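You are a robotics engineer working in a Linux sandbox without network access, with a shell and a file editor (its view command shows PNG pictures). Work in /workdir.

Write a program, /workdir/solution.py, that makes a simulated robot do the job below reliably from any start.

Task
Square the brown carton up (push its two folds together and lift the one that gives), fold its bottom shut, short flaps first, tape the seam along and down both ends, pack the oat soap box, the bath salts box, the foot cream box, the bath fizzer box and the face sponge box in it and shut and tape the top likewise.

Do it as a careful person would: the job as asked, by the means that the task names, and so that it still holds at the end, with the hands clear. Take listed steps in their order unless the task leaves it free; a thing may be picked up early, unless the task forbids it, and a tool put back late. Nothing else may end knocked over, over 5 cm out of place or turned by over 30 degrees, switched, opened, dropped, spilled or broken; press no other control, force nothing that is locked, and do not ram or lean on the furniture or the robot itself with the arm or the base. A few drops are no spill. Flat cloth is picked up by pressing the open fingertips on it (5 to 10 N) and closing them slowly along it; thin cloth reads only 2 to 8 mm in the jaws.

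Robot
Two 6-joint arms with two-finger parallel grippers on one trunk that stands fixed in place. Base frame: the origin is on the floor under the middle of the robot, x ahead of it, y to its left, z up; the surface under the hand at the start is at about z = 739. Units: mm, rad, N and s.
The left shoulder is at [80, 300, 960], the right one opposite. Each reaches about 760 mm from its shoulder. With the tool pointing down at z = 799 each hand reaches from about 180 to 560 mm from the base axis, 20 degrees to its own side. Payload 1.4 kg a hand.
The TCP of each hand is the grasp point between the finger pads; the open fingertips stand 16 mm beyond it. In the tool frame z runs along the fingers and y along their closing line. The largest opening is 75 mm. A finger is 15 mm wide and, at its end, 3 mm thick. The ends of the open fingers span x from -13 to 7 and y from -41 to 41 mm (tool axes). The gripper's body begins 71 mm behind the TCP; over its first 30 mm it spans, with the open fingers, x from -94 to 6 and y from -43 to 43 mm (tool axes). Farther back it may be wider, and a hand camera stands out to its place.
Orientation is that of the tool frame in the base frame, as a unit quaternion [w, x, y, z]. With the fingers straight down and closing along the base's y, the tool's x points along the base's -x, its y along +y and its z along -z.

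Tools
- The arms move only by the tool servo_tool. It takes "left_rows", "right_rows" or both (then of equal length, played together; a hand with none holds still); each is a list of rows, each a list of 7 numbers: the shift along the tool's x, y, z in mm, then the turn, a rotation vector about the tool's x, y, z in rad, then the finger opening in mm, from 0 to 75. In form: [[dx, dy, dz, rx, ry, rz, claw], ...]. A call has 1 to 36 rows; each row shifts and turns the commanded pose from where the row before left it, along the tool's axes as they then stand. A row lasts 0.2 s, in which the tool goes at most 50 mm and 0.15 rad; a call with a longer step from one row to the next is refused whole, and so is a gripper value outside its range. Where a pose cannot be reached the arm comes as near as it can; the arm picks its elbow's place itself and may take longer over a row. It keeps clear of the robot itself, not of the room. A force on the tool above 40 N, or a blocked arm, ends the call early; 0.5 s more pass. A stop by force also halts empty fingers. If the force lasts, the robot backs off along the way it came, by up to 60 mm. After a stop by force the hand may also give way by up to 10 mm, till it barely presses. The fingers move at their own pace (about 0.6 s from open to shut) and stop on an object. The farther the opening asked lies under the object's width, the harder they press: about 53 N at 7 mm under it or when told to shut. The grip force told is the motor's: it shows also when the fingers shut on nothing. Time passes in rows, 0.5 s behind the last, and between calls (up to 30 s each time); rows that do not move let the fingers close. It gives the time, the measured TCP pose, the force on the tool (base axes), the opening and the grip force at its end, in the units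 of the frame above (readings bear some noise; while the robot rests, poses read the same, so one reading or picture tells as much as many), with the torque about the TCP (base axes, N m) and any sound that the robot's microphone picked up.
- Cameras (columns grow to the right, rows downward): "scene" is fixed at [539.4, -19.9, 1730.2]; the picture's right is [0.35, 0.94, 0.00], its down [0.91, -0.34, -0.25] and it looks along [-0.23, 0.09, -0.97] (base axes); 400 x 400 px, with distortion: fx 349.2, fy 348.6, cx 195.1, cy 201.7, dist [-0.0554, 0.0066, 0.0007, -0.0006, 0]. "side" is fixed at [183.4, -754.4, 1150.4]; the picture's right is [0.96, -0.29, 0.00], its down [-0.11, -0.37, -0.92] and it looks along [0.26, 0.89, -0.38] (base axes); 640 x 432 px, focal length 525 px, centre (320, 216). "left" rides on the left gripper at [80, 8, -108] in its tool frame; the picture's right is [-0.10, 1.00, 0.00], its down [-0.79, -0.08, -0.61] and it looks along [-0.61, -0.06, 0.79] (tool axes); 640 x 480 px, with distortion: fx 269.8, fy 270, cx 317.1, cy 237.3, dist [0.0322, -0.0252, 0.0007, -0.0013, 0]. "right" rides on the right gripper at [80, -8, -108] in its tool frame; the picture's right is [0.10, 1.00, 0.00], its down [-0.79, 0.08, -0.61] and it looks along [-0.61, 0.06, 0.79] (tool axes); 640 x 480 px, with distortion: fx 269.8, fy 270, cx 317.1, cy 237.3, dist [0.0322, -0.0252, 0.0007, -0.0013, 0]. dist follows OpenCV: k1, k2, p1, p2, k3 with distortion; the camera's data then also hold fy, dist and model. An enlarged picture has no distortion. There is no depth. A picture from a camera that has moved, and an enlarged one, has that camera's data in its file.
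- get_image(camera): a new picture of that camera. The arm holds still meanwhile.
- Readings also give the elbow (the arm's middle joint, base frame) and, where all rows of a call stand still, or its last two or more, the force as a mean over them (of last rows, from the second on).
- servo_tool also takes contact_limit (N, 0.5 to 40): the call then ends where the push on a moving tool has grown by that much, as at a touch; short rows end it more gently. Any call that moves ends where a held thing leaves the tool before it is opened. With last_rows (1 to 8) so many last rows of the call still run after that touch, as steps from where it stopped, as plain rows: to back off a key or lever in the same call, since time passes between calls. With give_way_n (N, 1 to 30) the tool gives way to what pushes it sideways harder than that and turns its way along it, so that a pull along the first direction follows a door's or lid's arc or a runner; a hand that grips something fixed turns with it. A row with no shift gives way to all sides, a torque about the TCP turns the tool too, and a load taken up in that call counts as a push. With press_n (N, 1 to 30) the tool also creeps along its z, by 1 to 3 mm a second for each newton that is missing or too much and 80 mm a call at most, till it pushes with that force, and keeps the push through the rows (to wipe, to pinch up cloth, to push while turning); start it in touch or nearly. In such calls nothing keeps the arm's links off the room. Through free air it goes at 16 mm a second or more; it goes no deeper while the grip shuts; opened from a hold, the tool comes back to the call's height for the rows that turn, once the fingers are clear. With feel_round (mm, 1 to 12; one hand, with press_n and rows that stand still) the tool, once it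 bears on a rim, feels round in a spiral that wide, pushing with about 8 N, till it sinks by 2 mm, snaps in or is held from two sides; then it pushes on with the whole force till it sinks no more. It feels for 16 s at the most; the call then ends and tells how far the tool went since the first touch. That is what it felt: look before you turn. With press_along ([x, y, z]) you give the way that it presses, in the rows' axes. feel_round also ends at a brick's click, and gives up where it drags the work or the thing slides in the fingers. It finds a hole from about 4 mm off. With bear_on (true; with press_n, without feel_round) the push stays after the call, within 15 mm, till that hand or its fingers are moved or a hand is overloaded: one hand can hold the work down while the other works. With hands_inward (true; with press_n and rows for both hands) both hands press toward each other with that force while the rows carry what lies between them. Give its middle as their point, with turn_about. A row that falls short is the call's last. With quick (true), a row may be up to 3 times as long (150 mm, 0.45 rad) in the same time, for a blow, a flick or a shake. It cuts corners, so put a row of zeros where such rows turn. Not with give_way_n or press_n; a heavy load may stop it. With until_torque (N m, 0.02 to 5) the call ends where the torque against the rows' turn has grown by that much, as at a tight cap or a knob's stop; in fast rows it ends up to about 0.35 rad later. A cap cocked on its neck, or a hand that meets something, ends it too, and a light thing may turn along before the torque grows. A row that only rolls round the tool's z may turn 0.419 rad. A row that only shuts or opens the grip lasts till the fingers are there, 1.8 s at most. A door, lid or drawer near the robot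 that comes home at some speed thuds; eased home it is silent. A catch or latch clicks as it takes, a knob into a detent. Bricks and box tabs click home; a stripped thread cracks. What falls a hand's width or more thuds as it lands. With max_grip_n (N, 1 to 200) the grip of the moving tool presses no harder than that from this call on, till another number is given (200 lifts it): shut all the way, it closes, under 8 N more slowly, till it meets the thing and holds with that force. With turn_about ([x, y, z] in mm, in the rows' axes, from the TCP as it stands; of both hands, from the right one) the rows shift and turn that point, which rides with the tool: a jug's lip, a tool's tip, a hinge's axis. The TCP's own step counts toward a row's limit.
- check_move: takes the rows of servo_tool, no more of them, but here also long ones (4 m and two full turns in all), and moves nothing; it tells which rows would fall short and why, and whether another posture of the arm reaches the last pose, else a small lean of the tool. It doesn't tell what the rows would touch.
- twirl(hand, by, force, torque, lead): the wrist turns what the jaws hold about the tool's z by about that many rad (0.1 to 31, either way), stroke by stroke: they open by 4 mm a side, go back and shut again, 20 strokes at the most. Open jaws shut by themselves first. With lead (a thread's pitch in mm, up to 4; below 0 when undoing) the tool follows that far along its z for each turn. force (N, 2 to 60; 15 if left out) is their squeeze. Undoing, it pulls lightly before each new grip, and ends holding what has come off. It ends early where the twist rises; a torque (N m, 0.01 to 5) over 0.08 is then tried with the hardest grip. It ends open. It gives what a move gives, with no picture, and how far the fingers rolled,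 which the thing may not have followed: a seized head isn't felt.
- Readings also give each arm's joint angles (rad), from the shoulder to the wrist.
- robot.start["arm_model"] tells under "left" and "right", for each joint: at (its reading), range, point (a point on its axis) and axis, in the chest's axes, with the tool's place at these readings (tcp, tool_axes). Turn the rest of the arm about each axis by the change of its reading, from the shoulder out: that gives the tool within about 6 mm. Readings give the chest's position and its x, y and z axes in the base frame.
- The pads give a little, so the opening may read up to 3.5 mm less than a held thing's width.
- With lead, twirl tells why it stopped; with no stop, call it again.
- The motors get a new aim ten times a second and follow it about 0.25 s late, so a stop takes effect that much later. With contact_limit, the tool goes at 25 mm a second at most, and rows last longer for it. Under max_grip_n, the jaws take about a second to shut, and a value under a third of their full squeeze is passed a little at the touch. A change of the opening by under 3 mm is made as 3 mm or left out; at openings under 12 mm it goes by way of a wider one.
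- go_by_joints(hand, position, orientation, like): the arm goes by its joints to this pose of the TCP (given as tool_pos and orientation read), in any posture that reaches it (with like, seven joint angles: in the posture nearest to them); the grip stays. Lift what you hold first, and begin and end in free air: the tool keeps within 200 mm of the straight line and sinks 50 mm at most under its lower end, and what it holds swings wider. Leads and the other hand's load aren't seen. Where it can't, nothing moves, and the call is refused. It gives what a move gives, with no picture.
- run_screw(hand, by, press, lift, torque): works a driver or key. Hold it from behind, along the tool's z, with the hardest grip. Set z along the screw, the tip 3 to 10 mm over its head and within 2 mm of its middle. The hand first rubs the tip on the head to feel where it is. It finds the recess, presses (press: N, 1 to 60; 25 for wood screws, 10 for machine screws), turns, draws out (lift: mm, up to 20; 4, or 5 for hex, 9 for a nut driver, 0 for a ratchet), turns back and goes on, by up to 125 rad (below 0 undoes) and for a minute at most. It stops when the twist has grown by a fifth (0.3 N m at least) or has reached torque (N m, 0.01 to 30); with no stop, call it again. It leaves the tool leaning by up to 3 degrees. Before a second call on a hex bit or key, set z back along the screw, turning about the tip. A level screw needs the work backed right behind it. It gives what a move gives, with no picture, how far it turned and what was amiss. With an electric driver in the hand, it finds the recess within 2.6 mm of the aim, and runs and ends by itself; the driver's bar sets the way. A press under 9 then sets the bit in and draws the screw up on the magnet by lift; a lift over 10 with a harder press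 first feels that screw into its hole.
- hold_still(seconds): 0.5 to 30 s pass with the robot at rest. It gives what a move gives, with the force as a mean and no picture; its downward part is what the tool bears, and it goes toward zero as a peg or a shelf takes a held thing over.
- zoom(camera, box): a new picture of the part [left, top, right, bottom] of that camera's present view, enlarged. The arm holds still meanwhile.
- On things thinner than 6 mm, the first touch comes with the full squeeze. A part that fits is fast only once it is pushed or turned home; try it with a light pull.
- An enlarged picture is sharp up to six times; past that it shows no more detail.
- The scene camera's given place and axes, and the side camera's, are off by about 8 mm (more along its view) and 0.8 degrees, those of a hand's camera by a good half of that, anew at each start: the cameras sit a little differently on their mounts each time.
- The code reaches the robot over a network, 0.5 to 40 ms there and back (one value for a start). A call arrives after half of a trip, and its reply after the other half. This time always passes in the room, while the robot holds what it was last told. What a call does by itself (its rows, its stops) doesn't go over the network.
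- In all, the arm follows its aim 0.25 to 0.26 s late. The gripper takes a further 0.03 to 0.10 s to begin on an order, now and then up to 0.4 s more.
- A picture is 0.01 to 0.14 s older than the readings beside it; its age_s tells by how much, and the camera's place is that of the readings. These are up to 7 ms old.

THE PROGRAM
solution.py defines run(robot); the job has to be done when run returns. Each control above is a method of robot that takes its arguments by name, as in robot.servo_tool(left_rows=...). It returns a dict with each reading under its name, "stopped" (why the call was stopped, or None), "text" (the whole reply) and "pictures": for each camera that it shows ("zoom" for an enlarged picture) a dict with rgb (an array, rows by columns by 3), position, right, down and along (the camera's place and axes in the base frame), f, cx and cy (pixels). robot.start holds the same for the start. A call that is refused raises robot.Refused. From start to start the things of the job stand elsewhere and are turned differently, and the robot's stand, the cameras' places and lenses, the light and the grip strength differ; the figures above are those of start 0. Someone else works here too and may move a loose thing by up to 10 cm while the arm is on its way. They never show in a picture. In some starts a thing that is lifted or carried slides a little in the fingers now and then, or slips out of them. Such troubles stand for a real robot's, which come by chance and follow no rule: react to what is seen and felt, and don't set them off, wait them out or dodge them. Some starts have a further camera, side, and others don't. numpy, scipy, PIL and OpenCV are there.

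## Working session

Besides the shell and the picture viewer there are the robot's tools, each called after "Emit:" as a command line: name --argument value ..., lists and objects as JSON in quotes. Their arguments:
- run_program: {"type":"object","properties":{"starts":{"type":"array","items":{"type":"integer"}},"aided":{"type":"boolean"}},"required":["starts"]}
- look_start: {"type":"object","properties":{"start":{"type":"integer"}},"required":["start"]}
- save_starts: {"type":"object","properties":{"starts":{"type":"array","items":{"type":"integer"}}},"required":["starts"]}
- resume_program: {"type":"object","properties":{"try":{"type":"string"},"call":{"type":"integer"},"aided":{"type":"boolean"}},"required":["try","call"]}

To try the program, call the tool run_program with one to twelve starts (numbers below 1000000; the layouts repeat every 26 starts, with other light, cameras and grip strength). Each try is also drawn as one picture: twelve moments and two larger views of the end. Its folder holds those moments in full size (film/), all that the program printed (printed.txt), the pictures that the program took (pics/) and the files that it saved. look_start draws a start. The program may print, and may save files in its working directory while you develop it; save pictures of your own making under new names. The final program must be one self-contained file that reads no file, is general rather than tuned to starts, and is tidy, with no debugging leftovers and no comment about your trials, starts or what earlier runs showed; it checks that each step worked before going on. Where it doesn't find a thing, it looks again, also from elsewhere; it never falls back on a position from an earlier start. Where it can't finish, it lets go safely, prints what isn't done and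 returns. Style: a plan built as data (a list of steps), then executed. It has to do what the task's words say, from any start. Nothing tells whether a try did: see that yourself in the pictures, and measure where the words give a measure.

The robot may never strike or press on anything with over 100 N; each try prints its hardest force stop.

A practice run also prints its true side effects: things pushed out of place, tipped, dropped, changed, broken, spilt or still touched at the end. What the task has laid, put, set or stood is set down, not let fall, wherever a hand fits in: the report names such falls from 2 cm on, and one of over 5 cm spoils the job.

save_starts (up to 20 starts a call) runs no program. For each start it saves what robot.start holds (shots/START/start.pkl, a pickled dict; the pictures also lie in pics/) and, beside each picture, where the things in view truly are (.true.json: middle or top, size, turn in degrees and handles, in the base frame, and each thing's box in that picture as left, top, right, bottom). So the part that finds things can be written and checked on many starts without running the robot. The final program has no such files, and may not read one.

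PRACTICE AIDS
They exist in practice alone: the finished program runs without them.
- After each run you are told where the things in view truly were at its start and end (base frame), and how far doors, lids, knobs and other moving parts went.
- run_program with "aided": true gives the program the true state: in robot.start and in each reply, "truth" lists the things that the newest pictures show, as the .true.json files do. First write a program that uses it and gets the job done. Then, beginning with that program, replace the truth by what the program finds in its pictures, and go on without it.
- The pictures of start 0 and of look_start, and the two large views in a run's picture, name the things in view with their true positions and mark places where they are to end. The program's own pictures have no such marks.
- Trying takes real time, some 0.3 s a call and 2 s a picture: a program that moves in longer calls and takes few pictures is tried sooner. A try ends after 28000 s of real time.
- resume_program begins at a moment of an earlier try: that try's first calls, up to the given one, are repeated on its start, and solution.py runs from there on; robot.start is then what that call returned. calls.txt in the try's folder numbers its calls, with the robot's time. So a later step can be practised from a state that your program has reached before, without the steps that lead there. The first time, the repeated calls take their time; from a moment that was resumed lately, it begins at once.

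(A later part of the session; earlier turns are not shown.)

Emit:
run_program --starts '[75,69,71,76,68,62,52,54,56,58,59,60]' --aided true

```text
start 75: the program ran to its end; ended at 1903 s after 963 calls; force stops 0; side effects: none; picture: runs/104_start75/film.png
truly, at the start (base frame, mm): brown carton middle [461.0, 232.0, 747.0], turned -47.0 degrees; oat soap box middle [254.0, 366.0, 768.0], turned 23.0 degrees; brown carton inside top [429.0, 202.0, 824.0], turned -47.0 degrees; bath salts box middle [217.0, 448.0, 771.0], turned 28.0 degrees; foot cream box middle [324.0, 449.0, 768.0], turned -63.0 degrees; bath fizzer box middle [416.0, 441.0, 772.0], turned -69.0 degrees; face sponge box middle [376.0, 522.0, 767.0], turned -60.0 degrees; gift tray middle [311.0, 443.0, 752.0], turned -65.0 degrees; brown carton front bottom flap middle [397.0, 172.0, 747.0], turned to 0.0 degrees (shut 90.0, open 0.0); brown carton left bottom flap middle [375.0, 200.0, 754.0], turned to 0.0 degrees (shut 90.0, open 0.0); brown carton back bottom flap middle [499.0, 62.0, 756.0], turned to 0.0 degrees (shut 90.0, open 0.0); brown carton right bottom flap middle [526.0, 40.0, 750.0], turned to -0.0 degrees (shut 90.0, open 0.0); brown carton left wall middle [437.0, 258.0, 754.0], turned to 2.0 degrees (shut 90.0, open 0.0); brown carton back wall middle [564.0, 123.0, 756.0], turned to 178.0 degrees (shut 90.0, open 0.0); brown carton right wall middle [588.0, 98.0, 750.0], turned to 2.0 degrees (shut 90.0, open 0.0); brown carton left top flap middle [499.0, 316.0, 754.0], turned to 0.0 degrees (shut 90.0, open 0.0)
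truly, at the end (base frame, mm): brown carton middle [557.0, 143.0, 798.0], turned -29.0 degrees; oat soap box middle [494.0, 34.0, 768.0], turned -29.0 degrees; brown carton inside top [520.0, 76.0, 753.0], turned -29.0 degrees; bath salts box middle [544.0, 119.0, 771.0], turned -29.0 degrees; foot cream box middle [517.0, 76.0, 769.0], turned -29.0 degrees; bath fizzer box middle [505.0, 51.0, 804.0], turned -29.0 degrees; face sponge box middle [536.0, 109.0, 805.0], turned -29.0 degrees; gift tray middle [311.0, 443.0, 752.0], turned -65.0 degrees; brown carton left top flap middle [457.0, 111.0, 845.0], turned to 90.0 degrees (shut 90.0, open 0.0); brown carton left wall middle [423.0, 129.0, 798.0], turned to 89.2 degrees (shut 90.0, open 0.0); brown carton front top flap middle [539.0, 109.0, 848.0], turned to 90.3 degrees (shut 90.0, open 0.0); brown carton left bottom flap middle [457.0, 111.0, 751.0], turned to 89.7 degrees (shut 90.0, open 0.0); brown carton back top flap middle [503.0, 41.0, 848.0], turned to 90.3 degrees (shut 90.0, open 0.0); brown carton back wall middle [485.0, 7.0, 798.0], turned to 90.8 degrees (shut 90.0, open 0.0)
truly, parts that move: brown carton front bottom flap turns from 90 (shut) to 0 (open) degrees: 0 at the start, -0.7 to 90.4 on the way, 90 at the end; brown carton left bottom flap turns from 90 (shut) to 0 (open) degrees: 0 at the start, -1.1 to 143.9 on the way, 89.7 at the end; brown carton back bottom flap turns from 90 (shut) to 0 (open) degrees: 0 at the start, -3.6 to 90.4 on the way, 90 at the end; brown carton right bottom flap turns from 90 (shut) to 0 (open) degrees: -0 at the start, -0 to 144.1 on the way, 89.7 at the end; brown carton left wall turns from 90 (shut) to 0 (open) degrees: 2 at the start, 2 to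 98.8 on the way, 89.2 at the end; brown carton back wall turns from 90 (shut) to 0 (open) degrees: 178 at the start, 45 to 178 on the way, 90.8 at the end; brown carton right wall turns from 90 (shut) to 0 (open) degrees: 2 at the start, 2 to 135 on the way, 89.2 at the end; brown carton left top flap turns from 90 (shut) to 0 (open) degrees: 0 at the start, 0 to 143.9 on the way, 90 at the end
[6] the tape does not stick
last step 18

start 69: the program ran to its end; ended at 1715 s after 863 calls; force stops 0; side effects: none; picture: runs/104_start69/film.png
truly, at the start (base frame, mm): brown carton middle [501.0, 172.0, 740.0], turned -56.0 degrees; oat soap box middle [421.0, 455.0, 762.0], turned -150.0 degrees; brown carton inside top [464.0, 147.0, 817.0], turned -56.0 degrees; bath salts box middle [466.0, 377.0, 765.0], turned -145.0 degrees; foot cream box middle [360.0, 365.0, 762.0], turned 124.0 degrees; bath fizzer box middle [268.0, 362.0, 766.0], turned 118.0 degrees; face sponge box middle [316.0, 286.0, 761.0], turned 127.0 degrees; gift tray middle [372.0, 372.0, 745.0], turned 122.0 degrees; brown carton front bottom flap middle [428.0, 122.0, 740.0], turned to 0.0 degrees (shut 90.0, open 0.0); brown carton left bottom flap middle [411.0, 153.0, 747.0], turned to 0.0 degrees (shut 90.0, open 0.0); brown carton back bottom flap middle [513.0, -2.0, 750.0], turned to 0.0 degrees (shut 90.0, open 0.0); brown carton left wall middle [481.0, 201.0, 747.0], turned to 2.0 degrees (shut 90.0, open 0.0); brown carton right bottom flap middle [536.0, -28.0, 743.0], turned to -0.0 degrees (shut 90.0, open 0.0); brown carton left top flap middle [551.0, 249.0, 747.0], turned to 0.0 degrees (shut 90.0, open 0.0); brown carton front top flap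 middle [574.0, 222.0, 740.0], turned to 0.0 degrees (shut 90.0, open 0.0); brown carton back wall middle [586.0, 49.0, 750.0], turned to 178.0 degrees (shut 90.0, open 0.0)
truly, at the end (base frame, mm): oat soap box middle [508.0, 8.0, 762.0], turned 153.0 degrees; brown carton inside top [531.0, 51.0, 746.0], turned -27.0 degrees; bath salts box middle [555.0, 95.0, 765.0], turned 153.0 degrees; foot cream box middle [530.0, 48.0, 762.0], turned 153.0 degrees; bath fizzer box middle [519.0, 23.0, 798.0], turned 155.0 degrees; face sponge box middle [550.0, 82.0, 799.0], turned 63.0 degrees; gift tray middle [372.0, 372.0, 745.0], turned 122.0 degrees; brown carton left wall middle [432.0, 101.0, 791.0], turned to 88.7 degrees (shut 90.0, open 0.0); brown carton left top flap middle [467.0, 84.0, 838.0], turned to 90.0 degrees (shut 90.0, open 0.0); brown carton front top flap middle [548.0, 86.0, 842.0], turned to 90.3 degrees (shut 90.0, open 0.0); brown carton left bottom flap middle [467.0, 84.0, 744.0], turned to 89.7 degrees (shut 90.0, open 0.0); brown carton back top flap middle [516.0, 15.0, 842.0], turned to 90.3 degrees (shut 90.0, open 0.0); brown carton back wall middle [499.0, -19.0, 791.0], turned to 91.3 degrees (shut 90.0, open 0.0)
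truly, parts that move: brown carton front bottom flap turns from 90 (shut) to 0 (open) degrees: 0 at the start, -0.2 to 90.3 on the way, 90 at the end; brown carton left bottom flap turns from 90 (shut) to 0 (open) degrees: 0 at the start, 0 to 143.4 on the way, 89.7 at the end; brown carton back bottom flap turns from 90 (shut) to 0 (open) degrees: 0 at the start, -1.7 to 90.3 on the way, 90 at the end; brown carton left wall turns from 90 (shut) to 0 (open) degrees: 2 at the start, 2 to 135 on the way, 88.7 at the end; brown carton right bottom flap turns from 90 (shut) to 0 (open) degrees: -0 at the start, -0 to 142.8 on the way, 89.7 at the end; brown carton left top flap turns from 90 (shut) to 0 (open) degrees: 0 at the start, 0 to 145.9 on the way, 90 at the end; brown carton front top flap turns from 90 (shut) to 0 (open) degrees: 0 at the start, -1.7 to 90.3 on the way, 90.3 at the end; brown carton back wall turns from 90 (shut) to 0 (open) degrees: 178 at the start, 45 to 178 on the way, 91.3 at the end
[5] a flap has not been creased
[11] the gap between the boxes is too narrow
last step 18

start 71: the program ran to its end; ended at 1708 s after 834 calls; force stops 0; side effects: none; picture: runs/104_start71/film.png
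truly, at the start (base frame, mm): brown carton middle [419.0, 148.0, 734.0], turned -47.0 degrees; oat soap box middle [163.0, 467.0, 756.0], turned -53.0 degrees; brown carton inside top [387.0, 118.0, 811.0], turned -47.0 degrees; bath salts box middle [235.0, 521.0, 759.0], turned -48.0 degrees; foot cream box middle [260.0, 417.0, 756.0], turned -139.0 degrees; bath fizzer box middle [274.0, 326.0, 760.0], turned -145.0 degrees; face sponge box middle [343.0, 384.0, 755.0], turned -136.0 degrees; gift tray middle [251.0, 428.0, 739.0], turned -141.0 degrees; brown carton left bottom flap middle [333.0, 116.0, 741.0], turned to 0.0 degrees (shut 90.0, open 0.0); brown carton front bottom flap middle [354.0, 88.0, 734.0], turned to 0.0 degrees (shut 90.0, open 0.0); brown carton back bottom flap middle [457.0, -22.0, 743.0], turned to 0.0 degrees (shut 90.0, open 0.0); brown carton left wall middle [395.0, 174.0, 741.0], turned to 2.0 degrees (shut 90.0, open 0.0); brown carton right bottom flap middle [483.0, -45.0, 737.0], turned to -0.0 degrees (shut 90.0, open 0.0); brown carton left top flap middle [458.0, 232.0, 741.0], turned to 0.0 degrees (shut 90.0, open 0.0); brown carton back wall middle [522.0, 39.0, 743.0], turned to 178.0 degrees (shut 90.0, open 0.0); brown carton front top flap middle [484.0, 209.0, 734.0], turned to 0.0 degrees (shut 90.0, open 0.0)
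truly, at the end (base frame, mm): brown carton middle [575.0, 134.0, 785.0], turned -28.0 degrees; oat soap box middle [512.0, 25.0, 754.0], turned 152.0 degrees; brown carton inside top [539.0, 66.0, 740.0], turned -28.0 degrees; bath salts box middle [558.0, 112.0, 759.0], turned -28.0 degrees; foot cream box middle [537.0, 68.0, 756.0], turned 153.0 degrees; bath fizzer box middle [523.0, 41.0, 792.0], turned -118.0 degrees; face sponge box middle [553.0, 102.0, 793.0], turned 153.0 degrees; gift tray middle [251.0, 428.0, 739.0], turned -141.0 degrees; brown carton left top flap middle [473.0, 100.0, 832.0], turned to 90.0 degrees (shut 90.0, open 0.0); brown carton left wall middle [439.0, 118.0, 785.0], turned to 90.1 degrees (shut 90.0, open 0.0); brown carton front top flap middle [557.0, 100.0, 835.0], turned to 90.3 degrees (shut 90.0, open 0.0); brown carton left bottom flap middle [473.0, 100.0, 738.0], turned to 89.7 degrees (shut 90.0, open 0.0); brown carton back top flap middle [520.0, 32.0, 835.0], turned to 90.2 degrees (shut 90.0, open 0.0)
truly, parts that move: brown carton left bottom flap turns from 90 (shut) to 0 (open) degrees: 0 at the start, 0 to 143.6 on the way, 89.7 at the end; brown carton front bottom flap turns from 90 (shut) to 0 (open) degrees: 0 at the start, 0 to 90.4 on the way, 90 at the end; brown carton back bottom flap turns from 90 (shut) to 0 (open) degrees: 0 at the start, -1.6 to 90.3 on the way, 90 at the end; brown carton left wall turns from 90 (shut) to 0 (open) degrees: 2 at the start, 2 to 103.1 on the way, 90.1 at the end; brown carton right bottom flap turns from 90 (shut) to 0 (open) degrees: -0 at the start, -0.7 to 145.8 on the way, 89.7 at the end; brown carton left top flap turns from 90 (shut) to 0 (open) degrees: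 0 at the start, -0.2 to 145 on the way, 90 at the end; brown carton back wall turns from 90 (shut) to 0 (open) degrees: 178 at the start, 45 to 178 on the way, 89.9 at the end; brown carton front top flap turns from 90 (shut) to 0 (open) degrees: 0 at the start, -1.7 to 90.4 on the way, 90.3 at the end
last step 18

start 76: the program ran to its end; ended at 1775 s after 923 calls; force stops 0; side effects: none; picture: runs/104_start76/film.png
truly, at the start (base frame, mm): brown carton middle [451.0, -9.0, 739.0], turned -79.0 degrees; oat soap box middle [495.0, 423.0, 760.0], turned -80.0 degrees; brown carton inside top [407.0, -17.0, 816.0], turned -79.0 degrees; bath salts box middle [584.0, 439.0, 763.0], turned -75.0 degrees; foot cream box middle [559.0, 335.0, 760.0], turned -166.0 degrees; bath fizzer box middle [530.0, 247.0, 764.0], turned -172.0 degrees; face sponge box middle [618.0, 267.0, 759.0], turned -163.0 degrees; brown carton left bottom flap middle [361.0, 10.0, 745.0], turned to 0.0 degrees (shut 90.0, open 0.0); brown carton front bottom flap middle [363.0, -26.0, 739.0], turned to 0.0 degrees (shut 90.0, open 0.0); brown carton left wall middle [444.0, 25.0, 745.0], turned to 2.0 degrees (shut 90.0, open 0.0); brown carton back bottom flap middle [391.0, -173.0, 748.0], turned to 0.0 degrees (shut 90.0, open 0.0); brown carton right bottom flap middle [402.0, -207.0, 742.0], turned to -0.0 degrees (shut 90.0, open 0.0); brown carton back wall middle [478.0, -156.0, 748.0], turned to 178.0 degrees (shut 90.0, open 0.0); brown carton left top flap middle [527.0, 41.0, 745.0], turned to 0.0 degrees (shut 90.0, open 0.0); brown carton right wall middle [485.0, -191.0, 742.0], turned to 2.0 degrees (shut 90.0, open 0.0); brown carton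 front top flap middle [538.0, 7.0, 739.0], turned to 0.0 degrees (shut 90.0, open 0.0)
truly, at the end (base frame, mm): brown carton middle [566.0, -12.0, 790.0], turned -42.0 degrees; oat soap box middle [482.0, -106.0, 760.0], turned 138.0 degrees; brown carton inside top [514.0, -69.0, 745.0], turned -42.0 degrees; bath salts box middle [549.0, -34.0, 763.0], turned 138.0 degrees; foot cream box middle [512.0, -68.0, 760.0], turned -42.0 degrees; bath fizzer box middle [496.0, -84.0, 796.0], turned 47.0 degrees; face sponge box middle [538.0, -40.0, 797.0], turned -42.0 degrees; brown carton back top flap middle [488.0, -98.0, 840.0], turned to 90.3 degrees (shut 90.0, open 0.0); brown carton back wall middle [462.0, -126.0, 790.0], turned to 90.2 degrees (shut 90.0, open 0.0); red tape gun middle [483.0, -378.0, 773.0], turned 0.0 degrees; brown carton left top flap middle [460.0, -20.0, 836.0], turned to 90.0 degrees (shut 90.0, open 0.0); tape tray middle [491.0, -379.0, 744.0], turned -92.0 degrees; brown carton right top flap middle [569.0, -119.0, 836.0], turned to 90.0 degrees (shut 90.0, open 0.0); brown carton left wall middle [431.0, 6.0, 790.0], turned to 89.8 degrees (shut 90.0, open 0.0); brown carton back bottom flap middle [488.0, -98.0, 739.0], turned to 90.0 degrees (shut 90.0, open 0.0); brown carton front top flap middle [540.0, -40.0, 840.0], turned to 90.3 degrees (shut 90.0, open 0.0)
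truly, parts that move: brown carton left bottom flap turns from 90 (shut) to 0 (open) degrees: 0 at the start, -0.4 to 142.9 on the way, 89.7 at the end; brown carton front bottom flap turns from 90 (shut) to 0 (open) degrees: 0 at the start, -0.9 to 90.3 on the way, 90 at the end; brown carton left wall turns from 90 (shut) to 0 (open) degrees: 2 at the start, 2 to 135 on the way, 89.8 at the end; brown carton back bottom flap turns from 90 (shut) to 0 (open) degrees: 0 at the start, -4.8 to 90.3 on the way, 90 at the end; brown carton right bottom flap turns from 90 (shut) to 0 (open) degrees: -0 at the start, -0.1 to 143.7 on the way, 89.7 at the end; brown carton back wall turns from 90 (shut) to 0 (open) degrees: 178 at the start, 45 to 178 on the way, 90.2 at the end; brown carton left top flap turns from 90 (shut) to 0 (open) degrees: 0 at the start, 0 to 143.3 on the way, 90 at the end; brown carton right wall turns from 90 (shut) to 0 (open) degrees: 2 at the start, 2 to 135 on the way, 89.8 at the end
[17] the tape gun has slipped from the fingers
last step 18

start 68: the program ran to its end; ended at 1555 s after 808 calls; force stops 0; side effects: none; picture: runs/104_start68/film.png
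truly, at the start (base frame, mm): brown carton middle [461.0, 10.0, 748.0], turned -101.0 degrees; oat soap box middle [508.0, 223.0, 769.0], turned 65.0 degrees; brown carton inside top [417.0, 18.0, 825.0], turned -101.0 degrees; bath salts box middle [426.0, 260.0, 772.0], turned 70.0 degrees; foot cream box middle [505.0, 332.0, 769.0], turned -21.0 degrees; bath fizzer box middle [579.0, 387.0, 773.0], turned -27.0 degrees; face sponge box middle [495.0, 421.0, 768.0], turned -18.0 degrees; brown carton back bottom flap middle [344.0, -120.0, 757.0], turned to 0.0 degrees (shut 90.0, open 0.0); brown carton front bottom flap middle [373.0, 27.0, 748.0], turned to 0.0 degrees (shut 90.0, open 0.0); brown carton left bottom flap middle [384.0, 61.0, 754.0], turned to 0.0 degrees (shut 90.0, open 0.0); brown carton right bottom flap middle [341.0, -155.0, 750.0], turned to -0.0 degrees (shut 90.0, open 0.0); brown carton back wall middle [432.0, -137.0, 757.0], turned to 178.0 degrees (shut 90.0, open 0.0); brown carton left wall middle [467.0, 44.0, 754.0], turned to 2.0 degrees (shut 90.0, open 0.0); brown carton right wall middle [425.0, -172.0, 750.0], turned to 2.0 degrees (shut 90.0, open 0.0); gift tray middle [500.0, 319.0, 753.0], turned -23.0 degrees; brown carton back top flap middle [519.0, -154.0, 757.0], turned to 0.0 degrees (shut 90.0, open 0.0)
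truly, at the end (base frame, mm): brown carton middle [531.0, -60.0, 798.0], turned -49.0 degrees; oat soap box middle [434.0, -141.0, 769.0], turned -49.0 degrees; brown carton inside top [473.0, -110.0, 754.0], turned -49.0 degrees; bath salts box middle [508.0, -76.0, 772.0], turned 131.0 degrees; foot cream box middle [472.0, -109.0, 769.0], turned -49.0 degrees; bath fizzer box middle [445.0, -134.0, 805.0], turned -141.0 degrees; face sponge box middle [499.0, -85.0, 806.0], turned -49.0 degrees; brown carton back top flap middle [444.0, -137.0, 849.0], turned to 90.3 degrees (shut 90.0, open 0.0); brown carton back wall middle [415.0, -162.0, 798.0], turned to 90.5 degrees (shut 90.0, open 0.0); red tape gun middle [408.0, -380.0, 782.0], turned -5.0 degrees; tape tray middle [423.0, -376.0, 753.0], turned -97.0 degrees; brown carton left top flap middle [425.0, -55.0, 845.0], turned to 90.0 degrees (shut 90.0, open 0.0); brown carton right top flap middle [521.0, -167.0, 845.0], turned to 90.0 degrees (shut 90.0, open 0.0); brown carton front top flap middle [502.0, -85.0, 849.0], turned to 90.3 degrees (shut 90.0, open 0.0); brown carton back bottom flap middle [444.0, -137.0, 748.0], turned to 90.0 degrees (shut 90.0, open 0.0); brown carton left wall middle [400.0, -26.0, 798.0], turned to 89.5 degrees (shut 90.0, open 0.0)
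truly, parts that move: brown carton back bottom flap turns from 90 (shut) to 0 (open) degrees: 0 at the start, -7.1 to 90.3 on the way, 90 at the end; brown carton front bottom flap turns from 90 (shut) to 0 (open) degrees: 0 at the start, 0 to 90.3 on the way, 90 at the end; brown carton left bottom flap turns from 90 (shut) to 0 (open) degrees: 0 at the start, 0 to 143.8 on the way, 89.7 at the end; brown carton right bottom flap turns from 90 (shut) to 0 (open) degrees: -0 at the start, -0.2 to 146.4 on the way, 89.7 at the end; brown carton back wall turns from 90 (shut) to 0 (open) degrees: 178 at the start, 45 to 178 on the way, 90.5 at the end; brown carton left wall turns from 90 (shut) to 0 (open) degrees: 2 at the start, 2 to 135 on the way, 89.5 at the end; brown carton right wall turns from 90 (shut) to 0 (open) degrees: 2 at the start, 2 to 135 on the way, 89.5 at the end; brown carton back top flap turns from 90 (shut) to 0 (open) degrees: 0 at the start, -1.4 to 90.3 on the way, 90.3 at the end
last step 18

start 62: the program ran to its end; ended at 1878 s after 977 calls; force stops 0; side effects: none; picture: runs/104_start62/film.png
truly, at the start (base frame, mm): brown carton middle [402.0, 141.0, 744.0], turned -28.0 degrees; oat soap box middle [367.0, 489.0, 765.0], turned 147.0 degrees; brown carton inside top [381.0, 102.0, 821.0], turned -28.0 degrees; bath salts box middle [319.0, 413.0, 768.0], turned 152.0 degrees; foot cream box middle [259.0, 502.0, 765.0], turned 61.0 degrees; bath fizzer box middle [215.0, 583.0, 769.0], turned 55.0 degrees; face sponge box middle [170.0, 505.0, 764.0], turned 64.0 degrees; brown carton left bottom flap middle [331.0, 82.0, 751.0], turned to 0.0 degrees (shut 90.0, open 0.0); brown carton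 front bottom flap middle [360.0, 63.0, 744.0], turned to 0.0 degrees (shut 90.0, open 0.0); brown carton left wall middle [371.0, 158.0, 751.0], turned to 2.0 degrees (shut 90.0, open 0.0); brown carton back bottom flap middle [493.0, -8.0, 753.0], turned to 0.0 degrees (shut 90.0, open 0.0); gift tray middle [271.0, 495.0, 749.0], turned 59.0 degrees; brown carton right bottom flap middle [525.0, -21.0, 747.0], turned to -0.0 degrees (shut 90.0, open 0.0); brown carton back wall middle [534.0, 71.0, 753.0], turned to 178.0 degrees (shut 90.0, open 0.0); brown carton left top flap middle [410.0, 233.0, 751.0], turned to 0.0 degrees (shut 90.0, open 0.0); brown carton front top flap middle [443.0, 220.0, 744.0], turned to 0.0 degrees (shut 90.0, open 0.0)
truly, at the end (base frame, mm): brown carton middle [555.0, 131.0, 795.0], turned -28.0 degrees; oat soap box middle [497.0, 19.0, 766.0], turned 152.0 degrees; brown carton inside top [519.0, 63.0, 750.0], turned -28.0 degrees; bath salts box middle [541.0, 108.0, 769.0], turned 152.0 degrees; foot cream box middle [517.0, 60.0, 766.0], turned 152.0 degrees; bath fizzer box middle [506.0, 37.0, 802.0], turned -28.0 degrees; face sponge box middle [538.0, 97.0, 803.0], turned -120.0 degrees; red tape gun middle [540.0, -299.0, 784.0], turned 74.0 degrees; tape tray middle [653.0, -147.0, 749.0], turned -66.0 degrees; brown carton left top flap middle [454.0, 97.0, 842.0], turned to 90.0 degrees (shut 90.0, open 0.0); brown carton left wall middle [420.0, 115.0, 795.0], turned to 89.8 degrees (shut 90.0, open 0.0); gift tray middle [271.0, 495.0, 749.0], turned 59.0 degrees; brown carton back wall middle [483.0, -5.0, 795.0], turned to 90.2 degrees (shut 90.0, open 0.0); brown carton right wall middle [618.0, 11.0, 795.0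], turned to 89.8 degrees (shut 90.0, open 0.0); brown carton front top flap middle [537.0, 97.0, 845.0], turned to 90.3 degrees (shut 90.0, open 0.0); brown carton back top flap middle [501.0, 28.0, 845.0], turned to 90.3 degrees (shut 90.0, open 0.0)
truly, parts that move: brown carton left bottom flap turns from 90 (shut) to 0 (open) degrees: 0 at the start, 0 to 143.6 on the way, 89.7 at the end; brown carton front bottom flap turns from 90 (shut) to 0 (open) degrees: 0 at the start, 0 to 90.3 on the way, 90 at the end; brown carton left wall turns from 90 (shut) to 0 (open) degrees: 2 at the start, 2 to 135 on the way, 89.8 at the end; brown carton back bottom flap turns from 90 (shut) to 0 (open) degrees: 0 at the start, -3.4 to 90.3 on the way, 90 at the end; brown carton right bottom flap turns from 90 (shut) to 0 (open) degrees: -0 at the start, -0 to 147.1 on the way, 89.7 at the end; brown carton back wall turns from 90 (shut) to 0 (open) degrees: 178 at the start, 45 to 178 on the way, 90.2 at the end; brown carton left top flap turns from 90 (shut) to 0 (open) degrees: 0 at the start, 0 to 143.8 on the way, 90 at the end; brown carton front top flap turns from 90 (shut) to 0 (open) degrees: 0 at the start, -1.7 to 90.3 on the way, 90.3 at the end
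[11] the gap between the boxes is too narrow
[18] the right hand has met something on its way
[18] the right hand has met something on its way
[18] the right hand has met something on its way
[18] the right hand has met something on its way
[18] the right hand has met something on its way
[18] STOPPED
last step 18

start 52: the program ran to its end; ended at 420 s after 158 calls; force stops 0; side effects: none; picture: runs/104_start52/film.png
truly, at the start (base frame, mm): brown carton middle [398.0, -30.0, 742.0], turned -106.0 degrees; oat soap box middle [334.0, 368.0, 763.0], turned -111.0 degrees; brown carton inside top [355.0, -18.0, 819.0], turned -106.0 degrees; bath salts box middle [418.0, 337.0, 766.0], turned -106.0 degrees; foot cream box middle [344.0, 260.0, 763.0], turned 163.0 degrees; bath fizzer box middle [274.0, 200.0, 767.0], turned 157.0 degrees; face sponge box middle [359.0, 172.0, 762.0], turned 166.0 degrees; gift tray middle [348.0, 273.0, 747.0], turned 161.0 degrees; brown carton front bottom flap middle [313.0, -6.0, 742.0], turned to 0.0 degrees (shut 90.0, open 0.0); brown carton left bottom flap middle [326.0, 27.0, 749.0], turned to 0.0 degrees (shut 90.0, open 0.0); brown carton back bottom flap middle [272.0, -151.0, 751.0], turned to 0.0 degrees (shut 90.0, open 0.0); brown carton left wall middle [408.0, 4.0, 749.0], turned to 2.0 degrees (shut 90.0, open 0.0); brown carton right bottom flap middle [267.0, -185.0, 745.0], turned to -0.0 degrees (shut 90.0, open 0.0); brown carton back wall middle [358.0, -174.0, 751.0], turned to 178.0 degrees (shut 90.0, open 0.0); brown carton right wall middle [348.0, -208.0, 745.0], turned to 2.0 degrees (shut 90.0, open 0.0); brown carton left top flap middle [489.0, -19.0, 749.0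], turned to 0.0 degrees (shut 90.0, open 0.0)
truly, at the end (base frame, mm): brown carton middle [438.0, 0.0, 742.0], turned -71.0 degrees; oat soap box middle [334.0, 368.0, 763.0], turned -111.0 degrees; brown carton inside top [395.0, -15.0, 819.0], turned -71.0 degrees; bath salts box middle [418.0, 336.0, 766.0], turned -106.0 degrees; foot cream box middle [344.0, 260.0, 763.0], turned 163.0 degrees; bath fizzer box middle [274.0, 200.0, 767.0], turned 157.0 degrees; face sponge box middle [354.0, 202.0, 762.0], turned 165.0 degrees; brown carton left wall middle [426.0, 33.0, 749.0], turned to 2.0 degrees (shut 90.0, open 0.0); brown carton left top flap middle [506.0, 61.0, 749.0], turned to 0.0 degrees (shut 90.0, open 0.0); brown carton left bottom flap middle [346.0, 6.0, 749.0], turned to 0.0 degrees (shut 90.0, open 0.0); brown carton right wall middle [498.0, -175.0, 745.0], turned to 2.0 degrees (shut 90.0, open 0.0); brown carton front top flap middle [522.0, 29.0, 742.0], turned to 0.0 degrees (shut 90.0, open 0.0); brown carton front bottom flap middle [354.0, -29.0, 742.0], turned to 0.0 degrees (shut 90.0, open 0.0); brown carton right bottom flap middle [417.0, -203.0, 745.0], turned to -0.0 degrees (shut 90.0, open 0.0); red tape gun middle [466.0, -403.0, 776.0], turned -7.0 degrees; brown carton back wall middle [486.0, -142.0, 751.0], turned to 178.0 degrees (shut 90.0, open 0.0)
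truly, parts that move: brown carton front bottom flap turns from 90 (shut) to 0 (open) degrees: 0 at the start, 0 to 0 on the way, 0 at the end; brown carton left bottom flap turns from 90 (shut) to 0 (open) degrees: 0 at the start, 0 to 0 on the way, 0 at the end; brown carton back bottom flap turns from 90 (shut) to 0 (open) degrees: 0 at the start, 0 to 0 on the way, 0 at the end; brown carton left wall turns from 90 (shut) to 0 (open) degrees: 2 at the start, 2 to 2 on the way, 2 at the end; brown carton right bottom flap turns from 90 (shut) to 0 (open) degrees: -0 at the start, -0 to -0 on the way, -0 at the end; brown carton back wall turns from 90 (shut) to 0 (open) degrees: 178 at the start, 178 to 178 on the way, 178 at the end; brown carton right wall turns from 90 (shut) to 0 (open) degrees: 2 at the start, 2 to 2 on the way, 2 at the end; brown carton left top flap turns from 90 (shut) to 0 (open) degrees: 0 at the start, 0 to 0 on the way, 0 at the end
[1] a fingertip has slipped over its fold
[1] a fingertip has slipped over its fold
[1] a fingertip has slipped over its fold
[1] a fingertip has slipped over its fold
[1] a fingertip has slipped over its fold
[1] STOPPED
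last step 1

start 54: the program ran to its end; ended at 1292 s after 473 calls; force stops 0; side effects: none; picture: runs/104_start54/film.png
truly, at the start (base frame, mm): brown carton middle [474.0, -86.0, 741.0], turned -86.0 degrees; oat soap box middle [415.0, 304.0, 762.0], turned -89.0 degrees; brown carton inside top [429.0, -89.0, 818.0], turned -86.0 degrees; bath salts box middle [505.0, 306.0, 765.0], turned -84.0 degrees; foot cream box middle [465.0, 207.0, 762.0], turned -175.0 degrees; bath fizzer box middle [422.0, 125.0, 766.0], turned 179.0 degrees; face sponge box middle [512.0, 131.0, 761.0], turned -172.0 degrees; brown carton left bottom flap middle [386.0, -57.0, 748.0], turned to 0.0 degrees (shut 90.0, open 0.0); brown carton front bottom flap middle [385.0, -92.0, 741.0], turned to 0.0 degrees (shut 90.0, open 0.0); gift tray middle [464.0, 221.0, 746.0], turned -177.0 degrees; brown carton back bottom flap middle [396.0, -242.0, 750.0], turned to 0.0 degrees (shut 90.0, open 0.0); brown carton left wall middle [471.0, -51.0, 748.0], turned to 2.0 degrees (shut 90.0, open 0.0); brown carton right bottom flap middle [403.0, -277.0, 744.0], turned to -0.0 degrees (shut 90.0, open 0.0); brown carton back wall middle [485.0, -235.0, 750.0], turned to 178.0 degrees (shut 90.0, open 0.0); brown carton right wall middle [488.0, -270.0, 744.0], turned to 2.0 degrees (shut 90.0, open 0.0); brown carton left top flap middle [556.0, -44.0, 748.0], turned to 0.0 degrees (shut 90.0, open 0.0)
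truly, at the end (base frame, mm): brown carton middle [671.0, -490.0, 866.0], turned -30.0 degrees; oat soap box middle [415.0, 304.0, 762.0], turned -89.0 degrees; brown carton inside top [709.0, -423.0, 910.0], turned -30.0 degrees; bath salts box middle [505.0, 306.0, 765.0], turned -84.0 degrees; foot cream box middle [465.0, 207.0, 762.0], turned -175.0 degrees; bath fizzer box middle [427.0, 138.0, 766.0], turned -178.0 degrees; face sponge box middle [512.0, 131.0, 761.0], turned -172.0 degrees; brown carton left wall middle [614.0, -368.0, 866.0], turned to 88.9 degrees (shut 90.0, open 0.0); gift tray middle [464.0, 221.0, 746.0], turned -177.0 degrees; brown carton left bottom flap middle [647.0, -388.0, 913.0], turned to 90.0 degrees (shut 90.0, open 0.0)
truly, parts that move: brown carton left bottom flap turns from 90 (shut) to 0 (open) degrees: 0 at the start, -1 to 143 on the way, 90 at the end; brown carton front bottom flap turns from 90 (shut) to 0 (open) degrees: 0 at the start, -0.5 to 90.3 on the way, 90.3 at the end; brown carton back bottom flap turns from 90 (shut) to 0 (open) degrees: 0 at the start, -3.4 to 90.3 on the way, 90.3 at the end; brown carton left wall turns from 90 (shut) to 0 (open) degrees: 2 at the start, 2 to 135 on the way, 88.9 at the end; brown carton right bottom flap turns from 90 (shut) to 0 (open) degrees: -0 at the start, -0 to 145.1 on the way, 90 at the end; brown carton back wall turns from 90 (shut) to 0 (open) degrees: 178 at the start, 45 to 178 on the way, 91.1 at the end; brown carton right wall turns from 90 (shut) to 0 (open) degrees: 2 at the start, 2 to 135 on the way, 89 at the end; brown carton left top flap turns from 90 (shut) to 0 (open) degrees: 0 at the start, 0 to 0.6 on the way, 0.6 at the end
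[6] the tape gun has slipped from the fingers
[6] the carton is not to be seen
[6] the carton is not to be seen
[6] the carton is not to be seen
[6] the carton is not to be seen
[6] STOPPED
last step 6

start 56: the program ran to its end; ended at 2023 s after 957 calls; force stops 0; side effects: none; picture: runs/104_start56/film.png
truly, at the start (base frame, mm): brown carton middle [322.0, -82.0, 737.0], turned -93.0 degrees; oat soap box middle [433.0, 145.0, 758.0], turned 3.0 degrees; brown carton inside top [278.0, -79.0, 814.0], turned -93.0 degrees; bath salts box middle [427.0, 235.0, 761.0], turned 8.0 degrees; foot cream box middle [527.0, 199.0, 758.0], turned -83.0 degrees; bath fizzer box middle [611.0, 160.0, 762.0], turned -89.0 degrees; face sponge box middle [601.0, 250.0, 757.0], turned -80.0 degrees; brown carton left wall middle [324.0, -47.0, 744.0], turned to 2.0 degrees (shut 90.0, open 0.0); brown carton left bottom flap middle [239.0, -42.0, 744.0], turned to 0.0 degrees (shut 90.0, open 0.0); brown carton front bottom flap middle [233.0, -77.0, 737.0], turned to 0.0 degrees (shut 90.0, open 0.0); brown carton left top flap middle [409.0, -52.0, 744.0], turned to 0.0 degrees (shut 90.0, open 0.0); brown carton front top flap middle [411.0, -87.0, 737.0], turned to 0.0 degrees (shut 90.0, open 0.0); brown carton back wall middle [313.0, -232.0, 746.0], turned to 178.0 degrees (shut 90.0, open 0.0); brown carton back bottom flap middle [224.0, -226.0, 746.0], turned to 0.0 degrees (shut 90.0, open 0.0); brown carton back top flap middle [402.0, -237.0, 746.0], turned to 0.0 degrees (shut 90.0, open 0.0); brown carton right wall middle [311.0, -267.0, 740.0], turned to 2.0 degrees (shut 90.0, open 0.0)
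truly, at the end (base frame, mm): brown carton middle [487.0, -145.0, 788.0], turned -67.0 degrees; oat soap box middle [371.0, -194.0, 758.0], turned 113.0 degrees; brown carton inside top [416.0, -175.0, 743.0], turned -67.0 degrees; bath salts box middle [462.0, -157.0, 761.0], turned -67.0 degrees; foot cream box middle [417.0, -177.0, 758.0], turned -67.0 degrees; bath fizzer box middle [389.0, -189.0, 794.0], turned -69.0 degrees; face sponge box middle [449.0, -163.0, 795.0], turned -68.0 degrees; brown carton back top flap middle [371.0, -195.0, 865.0], turned to 46.5 degrees (shut 90.0, open 0.0); brown carton back wall middle [345.0, -206.0, 788.0], turned to 90.7 degrees (shut 90.0, open 0.0); brown carton right top flap middle [444.0, -244.0, 836.0], turned to 87.3 degrees (shut 90.0, open 0.0); brown carton left top flap middle [388.0, -107.0, 836.0], turned to 87.2 degrees (shut 90.0, open 0.0); brown carton front top flap middle [461.0, -156.0, 865.0], turned to 46.3 degrees (shut 90.0, open 0.0); brown carton right wall middle [459.0, -279.0, 788.0], turned to 89.3 degrees (shut 90.0, open 0.0); brown carton back bottom flap middle [381.0, -191.0, 737.0], turned to 90.0 degrees (shut 90.0, open 0.0); brown carton left wall middle [373.0, -72.0, 788.0], turned to 89.3 degrees (shut 90.0, open 0.0); brown carton right bottom flap middle [444.0, -244.0, 741.0], turned to 89.7 degrees (shut 90.0, open 0.0)
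truly, parts that move: brown carton left wall turns from 90 (shut) to 0 (open) degrees: 2 at the start, 2 to 135 on the way, 89.3 at the end; brown carton left bottom flap turns from 90 (shut) to 0 (open) degrees: 0 at the start, -0.5 to 145.1 on the way, 89.7 at the end; brown carton front bottom flap turns from 90 (shut) to 0 (open) degrees: 0 at the start, -0.7 to 90.4 on the way, 90 at the end; brown carton left top flap turns from 90 (shut) to 0 (open) degrees: 0 at the start, 0 to 143.2 on the way, 87.2 at the end; brown carton front top flap turns from 90 (shut) to 0 (open) degrees: 0 at the start, -1.7 to 90.3 on the way, 46.3 at the end; brown carton back wall turns from 90 (shut) to 0 (open) degrees: 178 at the start, 45 to 178 on the way, 90.7 at the end; brown carton back bottom flap turns from 90 (shut) to 0 (open) degrees: 0 at the start, -1.9 to 90.4 on the way, 90 at the end; brown carton back top flap turns from 90 (shut) to 0 (open) degrees: 0 at the start, -2.5 to 90.3 on the way, 46.5 at the end
[11] the gap between the boxes is too narrow
[17] the arms have no room for steadying the carton
[17] the arms have no room for steadying the carton
[17] the arms have no room for steadying the carton
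[17] the arms have no room for steadying the carton
[17] the arms have no room for steadying the carton
[17] STOPPED
last step 17

start 58: the program ran to its end; ended at 2038 s after 1052 calls; force stops 0; side effects: none; picture: runs/104_start58/film.png
truly, at the start (base frame, mm): brown carton middle [427.0, -144.0, 733.0], turned -129.0 degrees; oat soap box middle [512.0, 73.0, 754.0], turned -26.0 degrees; brown carton inside top [393.0, -115.0, 809.0], turned -129.0 degrees; bath salts box middle [550.0, 155.0, 757.0], turned -21.0 degrees; foot cream box middle [620.0, 75.0, 754.0], turned -112.0 degrees; bath fizzer box middle [675.0, 0.0, 758.0], turned -118.0 degrees; face sponge box middle [709.0, 84.0, 753.0], turned -109.0 degrees; brown carton front bottom flap middle [358.0, -87.0, 733.0], turned to 0.0 degrees (shut 90.0, open 0.0); brown carton back bottom flap middle [263.0, -203.0, 742.0], turned to 0.0 degrees (shut 90.0, open 0.0); brown carton left bottom flap middle [384.0, -63.0, 739.0], turned to 0.0 degrees (shut 90.0, open 0.0); brown carton back wall middle [332.0, -259.0, 742.0], turned to 178.0 degrees (shut 90.0, open 0.0); brown carton right bottom flap middle [244.0, -233.0, 735.0], turned to -0.0 degrees (shut 90.0, open 0.0); brown carton left wall middle [449.0, -116.0, 739.0], turned to 2.0 degrees (shut 90.0, open 0.0); brown carton right wall middle [310.0, -287.0, 735.0], turned to 2.0 degrees (shut 90.0, open 0.0); brown carton front top flap middle [496.0, -200.0, 733.0], turned to 0.0 degrees (shut 90.0, open 0.0); brown carton back top flap middle [401.0, -316.0, 742.0], turned to 0.0 degrees (shut 90.0, open 0.0)
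truly, at the end (base frame, mm): brown carton middle [549.0, -61.0, 783.0], turned -50.0 degrees; oat soap box middle [450.0, -139.0, 752.0], turned 130.0 degrees; brown carton inside top [490.0, -110.0, 739.0], turned -50.0 degrees; bath salts box middle [525.0, -76.0, 757.0], turned 130.0 degrees; foot cream box middle [485.0, -105.0, 754.0], turned -50.0 degrees; bath fizzer box middle [465.0, -127.0, 790.0], turned 130.0 degrees; face sponge box middle [517.0, -87.0, 791.0], turned 131.0 degrees; brown carton back top flap middle [461.0, -136.0, 834.0], turned to 90.3 degrees (shut 90.0, open 0.0); brown carton back wall middle [431.0, -161.0, 783.0], turned to 90.3 degrees (shut 90.0, open 0.0); brown carton left top flap middle [443.0, -54.0, 830.0], turned to 90.0 degrees (shut 90.0, open 0.0); brown carton right top flap middle [537.0, -167.0, 830.0], turned to 90.0 degrees (shut 90.0, open 0.0); red tape gun middle [308.0, -543.0, 767.0], turned -29.0 degrees; tape tray middle [308.0, -530.0, 737.0], turned -130.0 degrees; brown carton front top flap middle [519.0, -86.0, 834.0], turned to 90.3 degrees (shut 90.0, open 0.0); brown carton left wall middle [418.0, -25.0, 783.0], turned to 89.7 degrees (shut 90.0, open 0.0); brown carton back bottom flap middle [461.0, -136.0, 733.0], turned to 90.0 degrees (shut 90.0, open 0.0)
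truly, parts that move: brown carton front bottom flap turns from 90 (shut) to 0 (open) degrees: 0 at the start, 0 to 90.3 on the way, 90 at the end; brown carton back bottom flap turns from 90 (shut) to 0 (open) degrees: 0 at the start, -1.7 to 90.3 on the way, 90 at the end; brown carton left bottom flap turns from 90 (shut) to 0 (open) degrees: 0 at the start, 0 to 145 on the way, 89.7 at the end; brown carton back wall turns from 90 (shut) to 0 (open) degrees: 178 at the start, 45 to 178 on the way, 90.3 at the end; brown carton right bottom flap turns from 90 (shut) to 0 (open) degrees: -0 at the start, -0 to 143.4 on the way, 89.7 at the end; brown carton left wall turns from 90 (shut) to 0 (open) degrees: 2 at the start, 2 to 135 on the way, 89.7 at the end; brown carton right wall turns from 90 (shut) to 0 (open) degrees: 2 at the start, 2 to 135 on the way, 89.7 at the end; brown carton front top flap turns from 90 (shut) to 0 (open) degrees: 0 at the start, -1.7 to 90.3 on the way, 90.3 at the end
[9] the bath salts box has slipped from the fingers
[13] the face sponge box has slipped from the fingers
[15] a flap has not been creased
[15] a flap has not been creased
last step 18

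start 59: the program ran to its end; ended at 1728 s after 831 calls; force stops 0; side effects: none; picture: runs/104_start59/film.png
truly, at the start (base frame, mm): oat soap box middle [435.0, 366.0, 770.0], turned -66.0 degrees; brown carton inside top [376.0, 22.0, 825.0], turned -120.0 degrees; bath salts box middle [517.0, 404.0, 773.0], turned -61.0 degrees; foot cream box middle [520.0, 297.0, 770.0], turned -152.0 degrees; bath fizzer box middle [514.0, 205.0, 774.0], turned -158.0 degrees; face sponge box middle [594.0, 247.0, 769.0], turned -149.0 degrees; brown carton back bottom flap middle [263.0, -87.0, 758.0], turned to 0.0 degrees (shut 90.0, open 0.0); brown carton front bottom flap middle [337.0, 44.0, 749.0], turned to 0.0 degrees (shut 90.0, open 0.0); brown carton left bottom flap middle [358.0, 72.0, 755.0], turned to 0.0 degrees (shut 90.0, open 0.0); brown carton right bottom flap middle [249.0, -119.0, 751.0], turned to -0.0 degrees (shut 90.0, open 0.0); brown carton back wall middle [340.0, -130.0, 758.0], turned to 178.0 degrees (shut 90.0, open 0.0); brown carton left wall middle [432.0, 30.0, 755.0], turned to 2.0 degrees (shut 90.0, open 0.0); brown carton right wall middle [323.0, -161.0, 751.0], turned to 2.0 degrees (shut 90.0, open 0.0); gift tray middle [513.0, 310.0, 753.0], turned -154.0 degrees; brown carton back top flap middle [418.0, -174.0, 758.0], turned to 0.0 degrees (shut 90.0, open 0.0); brown carton front top flap middle [492.0, -44.0, 749.0], turned to 0.0 degrees (shut 90.0, open 0.0)
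truly, at the end (base frame, mm): brown carton middle [547.0, -23.0, 799.0], turned -43.0 degrees; oat soap box middle [460.0, -114.0, 768.0], turned -43.0 degrees; brown carton inside top [494.0, -79.0, 755.0], turned -43.0 degrees; bath salts box middle [529.0, -43.0, 773.0], turned -43.0 degrees; foot cream box middle [493.0, -81.0, 770.0], turned -43.0 degrees; bath fizzer box middle [475.0, -103.0, 806.0], turned -133.0 degrees; face sponge box middle [521.0, -53.0, 807.0], turned 137.0 degrees; brown carton back top flap middle [471.0, -110.0, 850.0], turned to 90.2 degrees (shut 90.0, open 0.0); brown carton back wall middle [445.0, -138.0, 799.0], turned to 91.6 degrees (shut 90.0, open 0.0); red tape gun middle [414.0, -461.0, 783.0], turned 0.0 degrees; brown carton left top flap middle [443.0, -29.0, 846.0], turned to 90.0 degrees (shut 90.0, open 0.0); tape tray middle [434.0, -446.0, 753.0], turned -93.0 degrees; gift tray middle [514.0, 310.0, 753.0], turned -154.0 degrees; brown carton right top flap middle [549.0, -131.0, 846.0], turned to 90.0 degrees (shut 90.0, open 0.0); brown carton left wall middle [414.0, -4.0, 799.0], turned to 88.4 degrees (shut 90.0, open 0.0); brown carton front top flap middle [521.0, -51.0, 850.0], turned to 90.3 degrees (shut 90.0, open 0.0)
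truly, parts that move: brown carton back bottom flap turns from 90 (shut) to 0 (open) degrees: 0 at the start, -6.7 to 90.3 on the way, 90 at the end; brown carton front bottom flap turns from 90 (shut) to 0 (open) degrees: 0 at the start, -0.7 to 90.3 on the way, 90 at the end; brown carton left bottom flap turns from 90 (shut) to 0 (open) degrees: 0 at the start, 0 to 143.2 on the way, 89.7 at the end; brown carton right bottom flap turns from 90 (shut) to 0 (open) degrees: -0 at the start, -0.7 to 146.6 on the way, 89.7 at the end; brown carton back wall turns from 90 (shut) to 0 (open) degrees: 178 at the start, 45 to 178 on the way, 91.6 at the end; brown carton left wall turns from 90 (shut) to 0 (open) degrees: 2 at the start, 2 to 135 on the way, 88.4 at the end; brown carton right wall turns from 90 (shut) to 0 (open) degrees: 2 at the start, 2 to 135 on the way, 88.4 at the end; brown carton back top flap turns from 90 (shut) to 0 (open) degrees: 0 at the start, -1.5 to 90.3 on the way, 90.2 at the end
last step 18

start 60: the program ran to its end; ended at 1594 s after 816 calls; force stops 0; side effects: none; picture: runs/104_start60/film.png
truly, at the start (base frame, mm): brown carton middle [470.0, 48.0, 742.0], turned -81.0 degrees; oat soap box middle [322.0, 307.0, 763.0], turned -14.0 degrees; brown carton inside top [426.0, 41.0, 818.0], turned -81.0 degrees; bath salts box middle [343.0, 395.0, 766.0], turned -9.0 degrees; foot cream box middle [428.0, 331.0, 763.0], turned -100.0 degrees; bath fizzer box middle [496.0, 269.0, 767.0], turned -106.0 degrees; face sponge box middle [513.0, 357.0, 762.0], turned -97.0 degrees; brown carton left bottom flap middle [381.0, 70.0, 748.0], turned to 0.0 degrees (shut 90.0, open 0.0); brown carton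 front bottom flap middle [382.0, 34.0, 742.0], turned to 0.0 degrees (shut 90.0, open 0.0); gift tray middle [414.0, 333.0, 746.0], turned -102.0 degrees; brown carton back bottom flap middle [405.0, -114.0, 751.0], turned to 0.0 degrees (shut 90.0, open 0.0); brown carton left wall middle [465.0, 82.0, 748.0], turned to 2.0 degrees (shut 90.0, open 0.0); brown carton right bottom flap middle [414.0, -148.0, 744.0], turned to -0.0 degrees (shut 90.0, open 0.0); brown carton back wall middle [493.0, -101.0, 751.0], turned to 178.0 degrees (shut 90.0, open 0.0); brown carton right wall middle [498.0, -135.0, 744.0], turned to 2.0 degrees (shut 90.0, open 0.0); brown carton left top flap middle [549.0, 95.0, 748.0], turned to 0.0 degrees (shut 90.0, open 0.0)
truly, at the end (base frame, mm): brown carton middle [560.0, 29.0, 792.0], turned -37.0 degrees; oat soap box middle [483.0, -71.0, 763.0], turned -37.0 degrees; brown carton inside top [513.0, -32.0, 748.0], turned -37.0 degrees; bath salts box middle [543.0, 7.0, 766.0], turned -38.0 degrees; foot cream box middle [513.0, -32.0, 763.0], turned -38.0 degrees; bath fizzer box middle [490.0, -62.0, 799.0], turned 51.0 degrees; face sponge box middle [537.0, -2.0, 800.0], turned -37.0 degrees; gift tray middle [414.0, 333.0, 746.0], turned -102.0 degrees; brown carton left wall middle [425.0, 35.0, 792.0], turned to 88.7 degrees (shut 90.0, open 0.0); brown carton back wall middle [469.0, -95.0, 792.0], turned to 91.3 degrees (shut 90.0, open 0.0); brown carton back top flap middle [492.0, -65.0, 843.0], turned to 90.3 degrees (shut 90.0, open 0.0); brown carton left top flap middle [456.0, 12.0, 839.0], turned to 90.0 degrees (shut 90.0, open 0.0); red tape gun middle [513.0, -340.0, 776.0], turned 11.0 degrees; tape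 tray middle [538.0, -331.0, 746.0], turned -81.0 degrees; brown carton right top flap middle [572.0, -78.0, 839.0], turned to 90.0 degrees (shut 90.0, open 0.0); brown carton left bottom flap middle [456.0, 12.0, 745.0], turned to 89.7 degrees (shut 90.0, open 0.0)
truly, parts that move: brown carton left bottom flap turns from 90 (shut) to 0 (open) degrees: 0 at the start, -0.9 to 143.8 on the way, 89.7 at the end; brown carton front bottom flap turns from 90 (shut) to 0 (open) degrees: 0 at the start, -0.3 to 90.3 on the way, 90 at the end; brown carton back bottom flap turns from 90 (shut) to 0 (open) degrees: 0 at the start, -3.2 to 90.3 on the way, 90 at the end; brown carton left wall turns from 90 (shut) to 0 (open) degrees: 2 at the start, 2 to 135 on the way, 88.7 at the end; brown carton right bottom flap turns from 90 (shut) to 0 (open) degrees: -0 at the start, -0 to 146.3 on the way, 89.7 at the end; brown carton back wall turns from 90 (shut) to 0 (open) degrees: 178 at the start, 45 to 178 on the way, 91.3 at the end; brown carton right wall turns from 90 (shut) to 0 (open) degrees: 2 at the start, 2 to 135 on the way, 88.7 at the end; brown carton left top flap turns from 90 (shut) to 0 (open) degrees: 0 at the start, -0.6 to 143.5 on the way, 90 at the end
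last step 18
```

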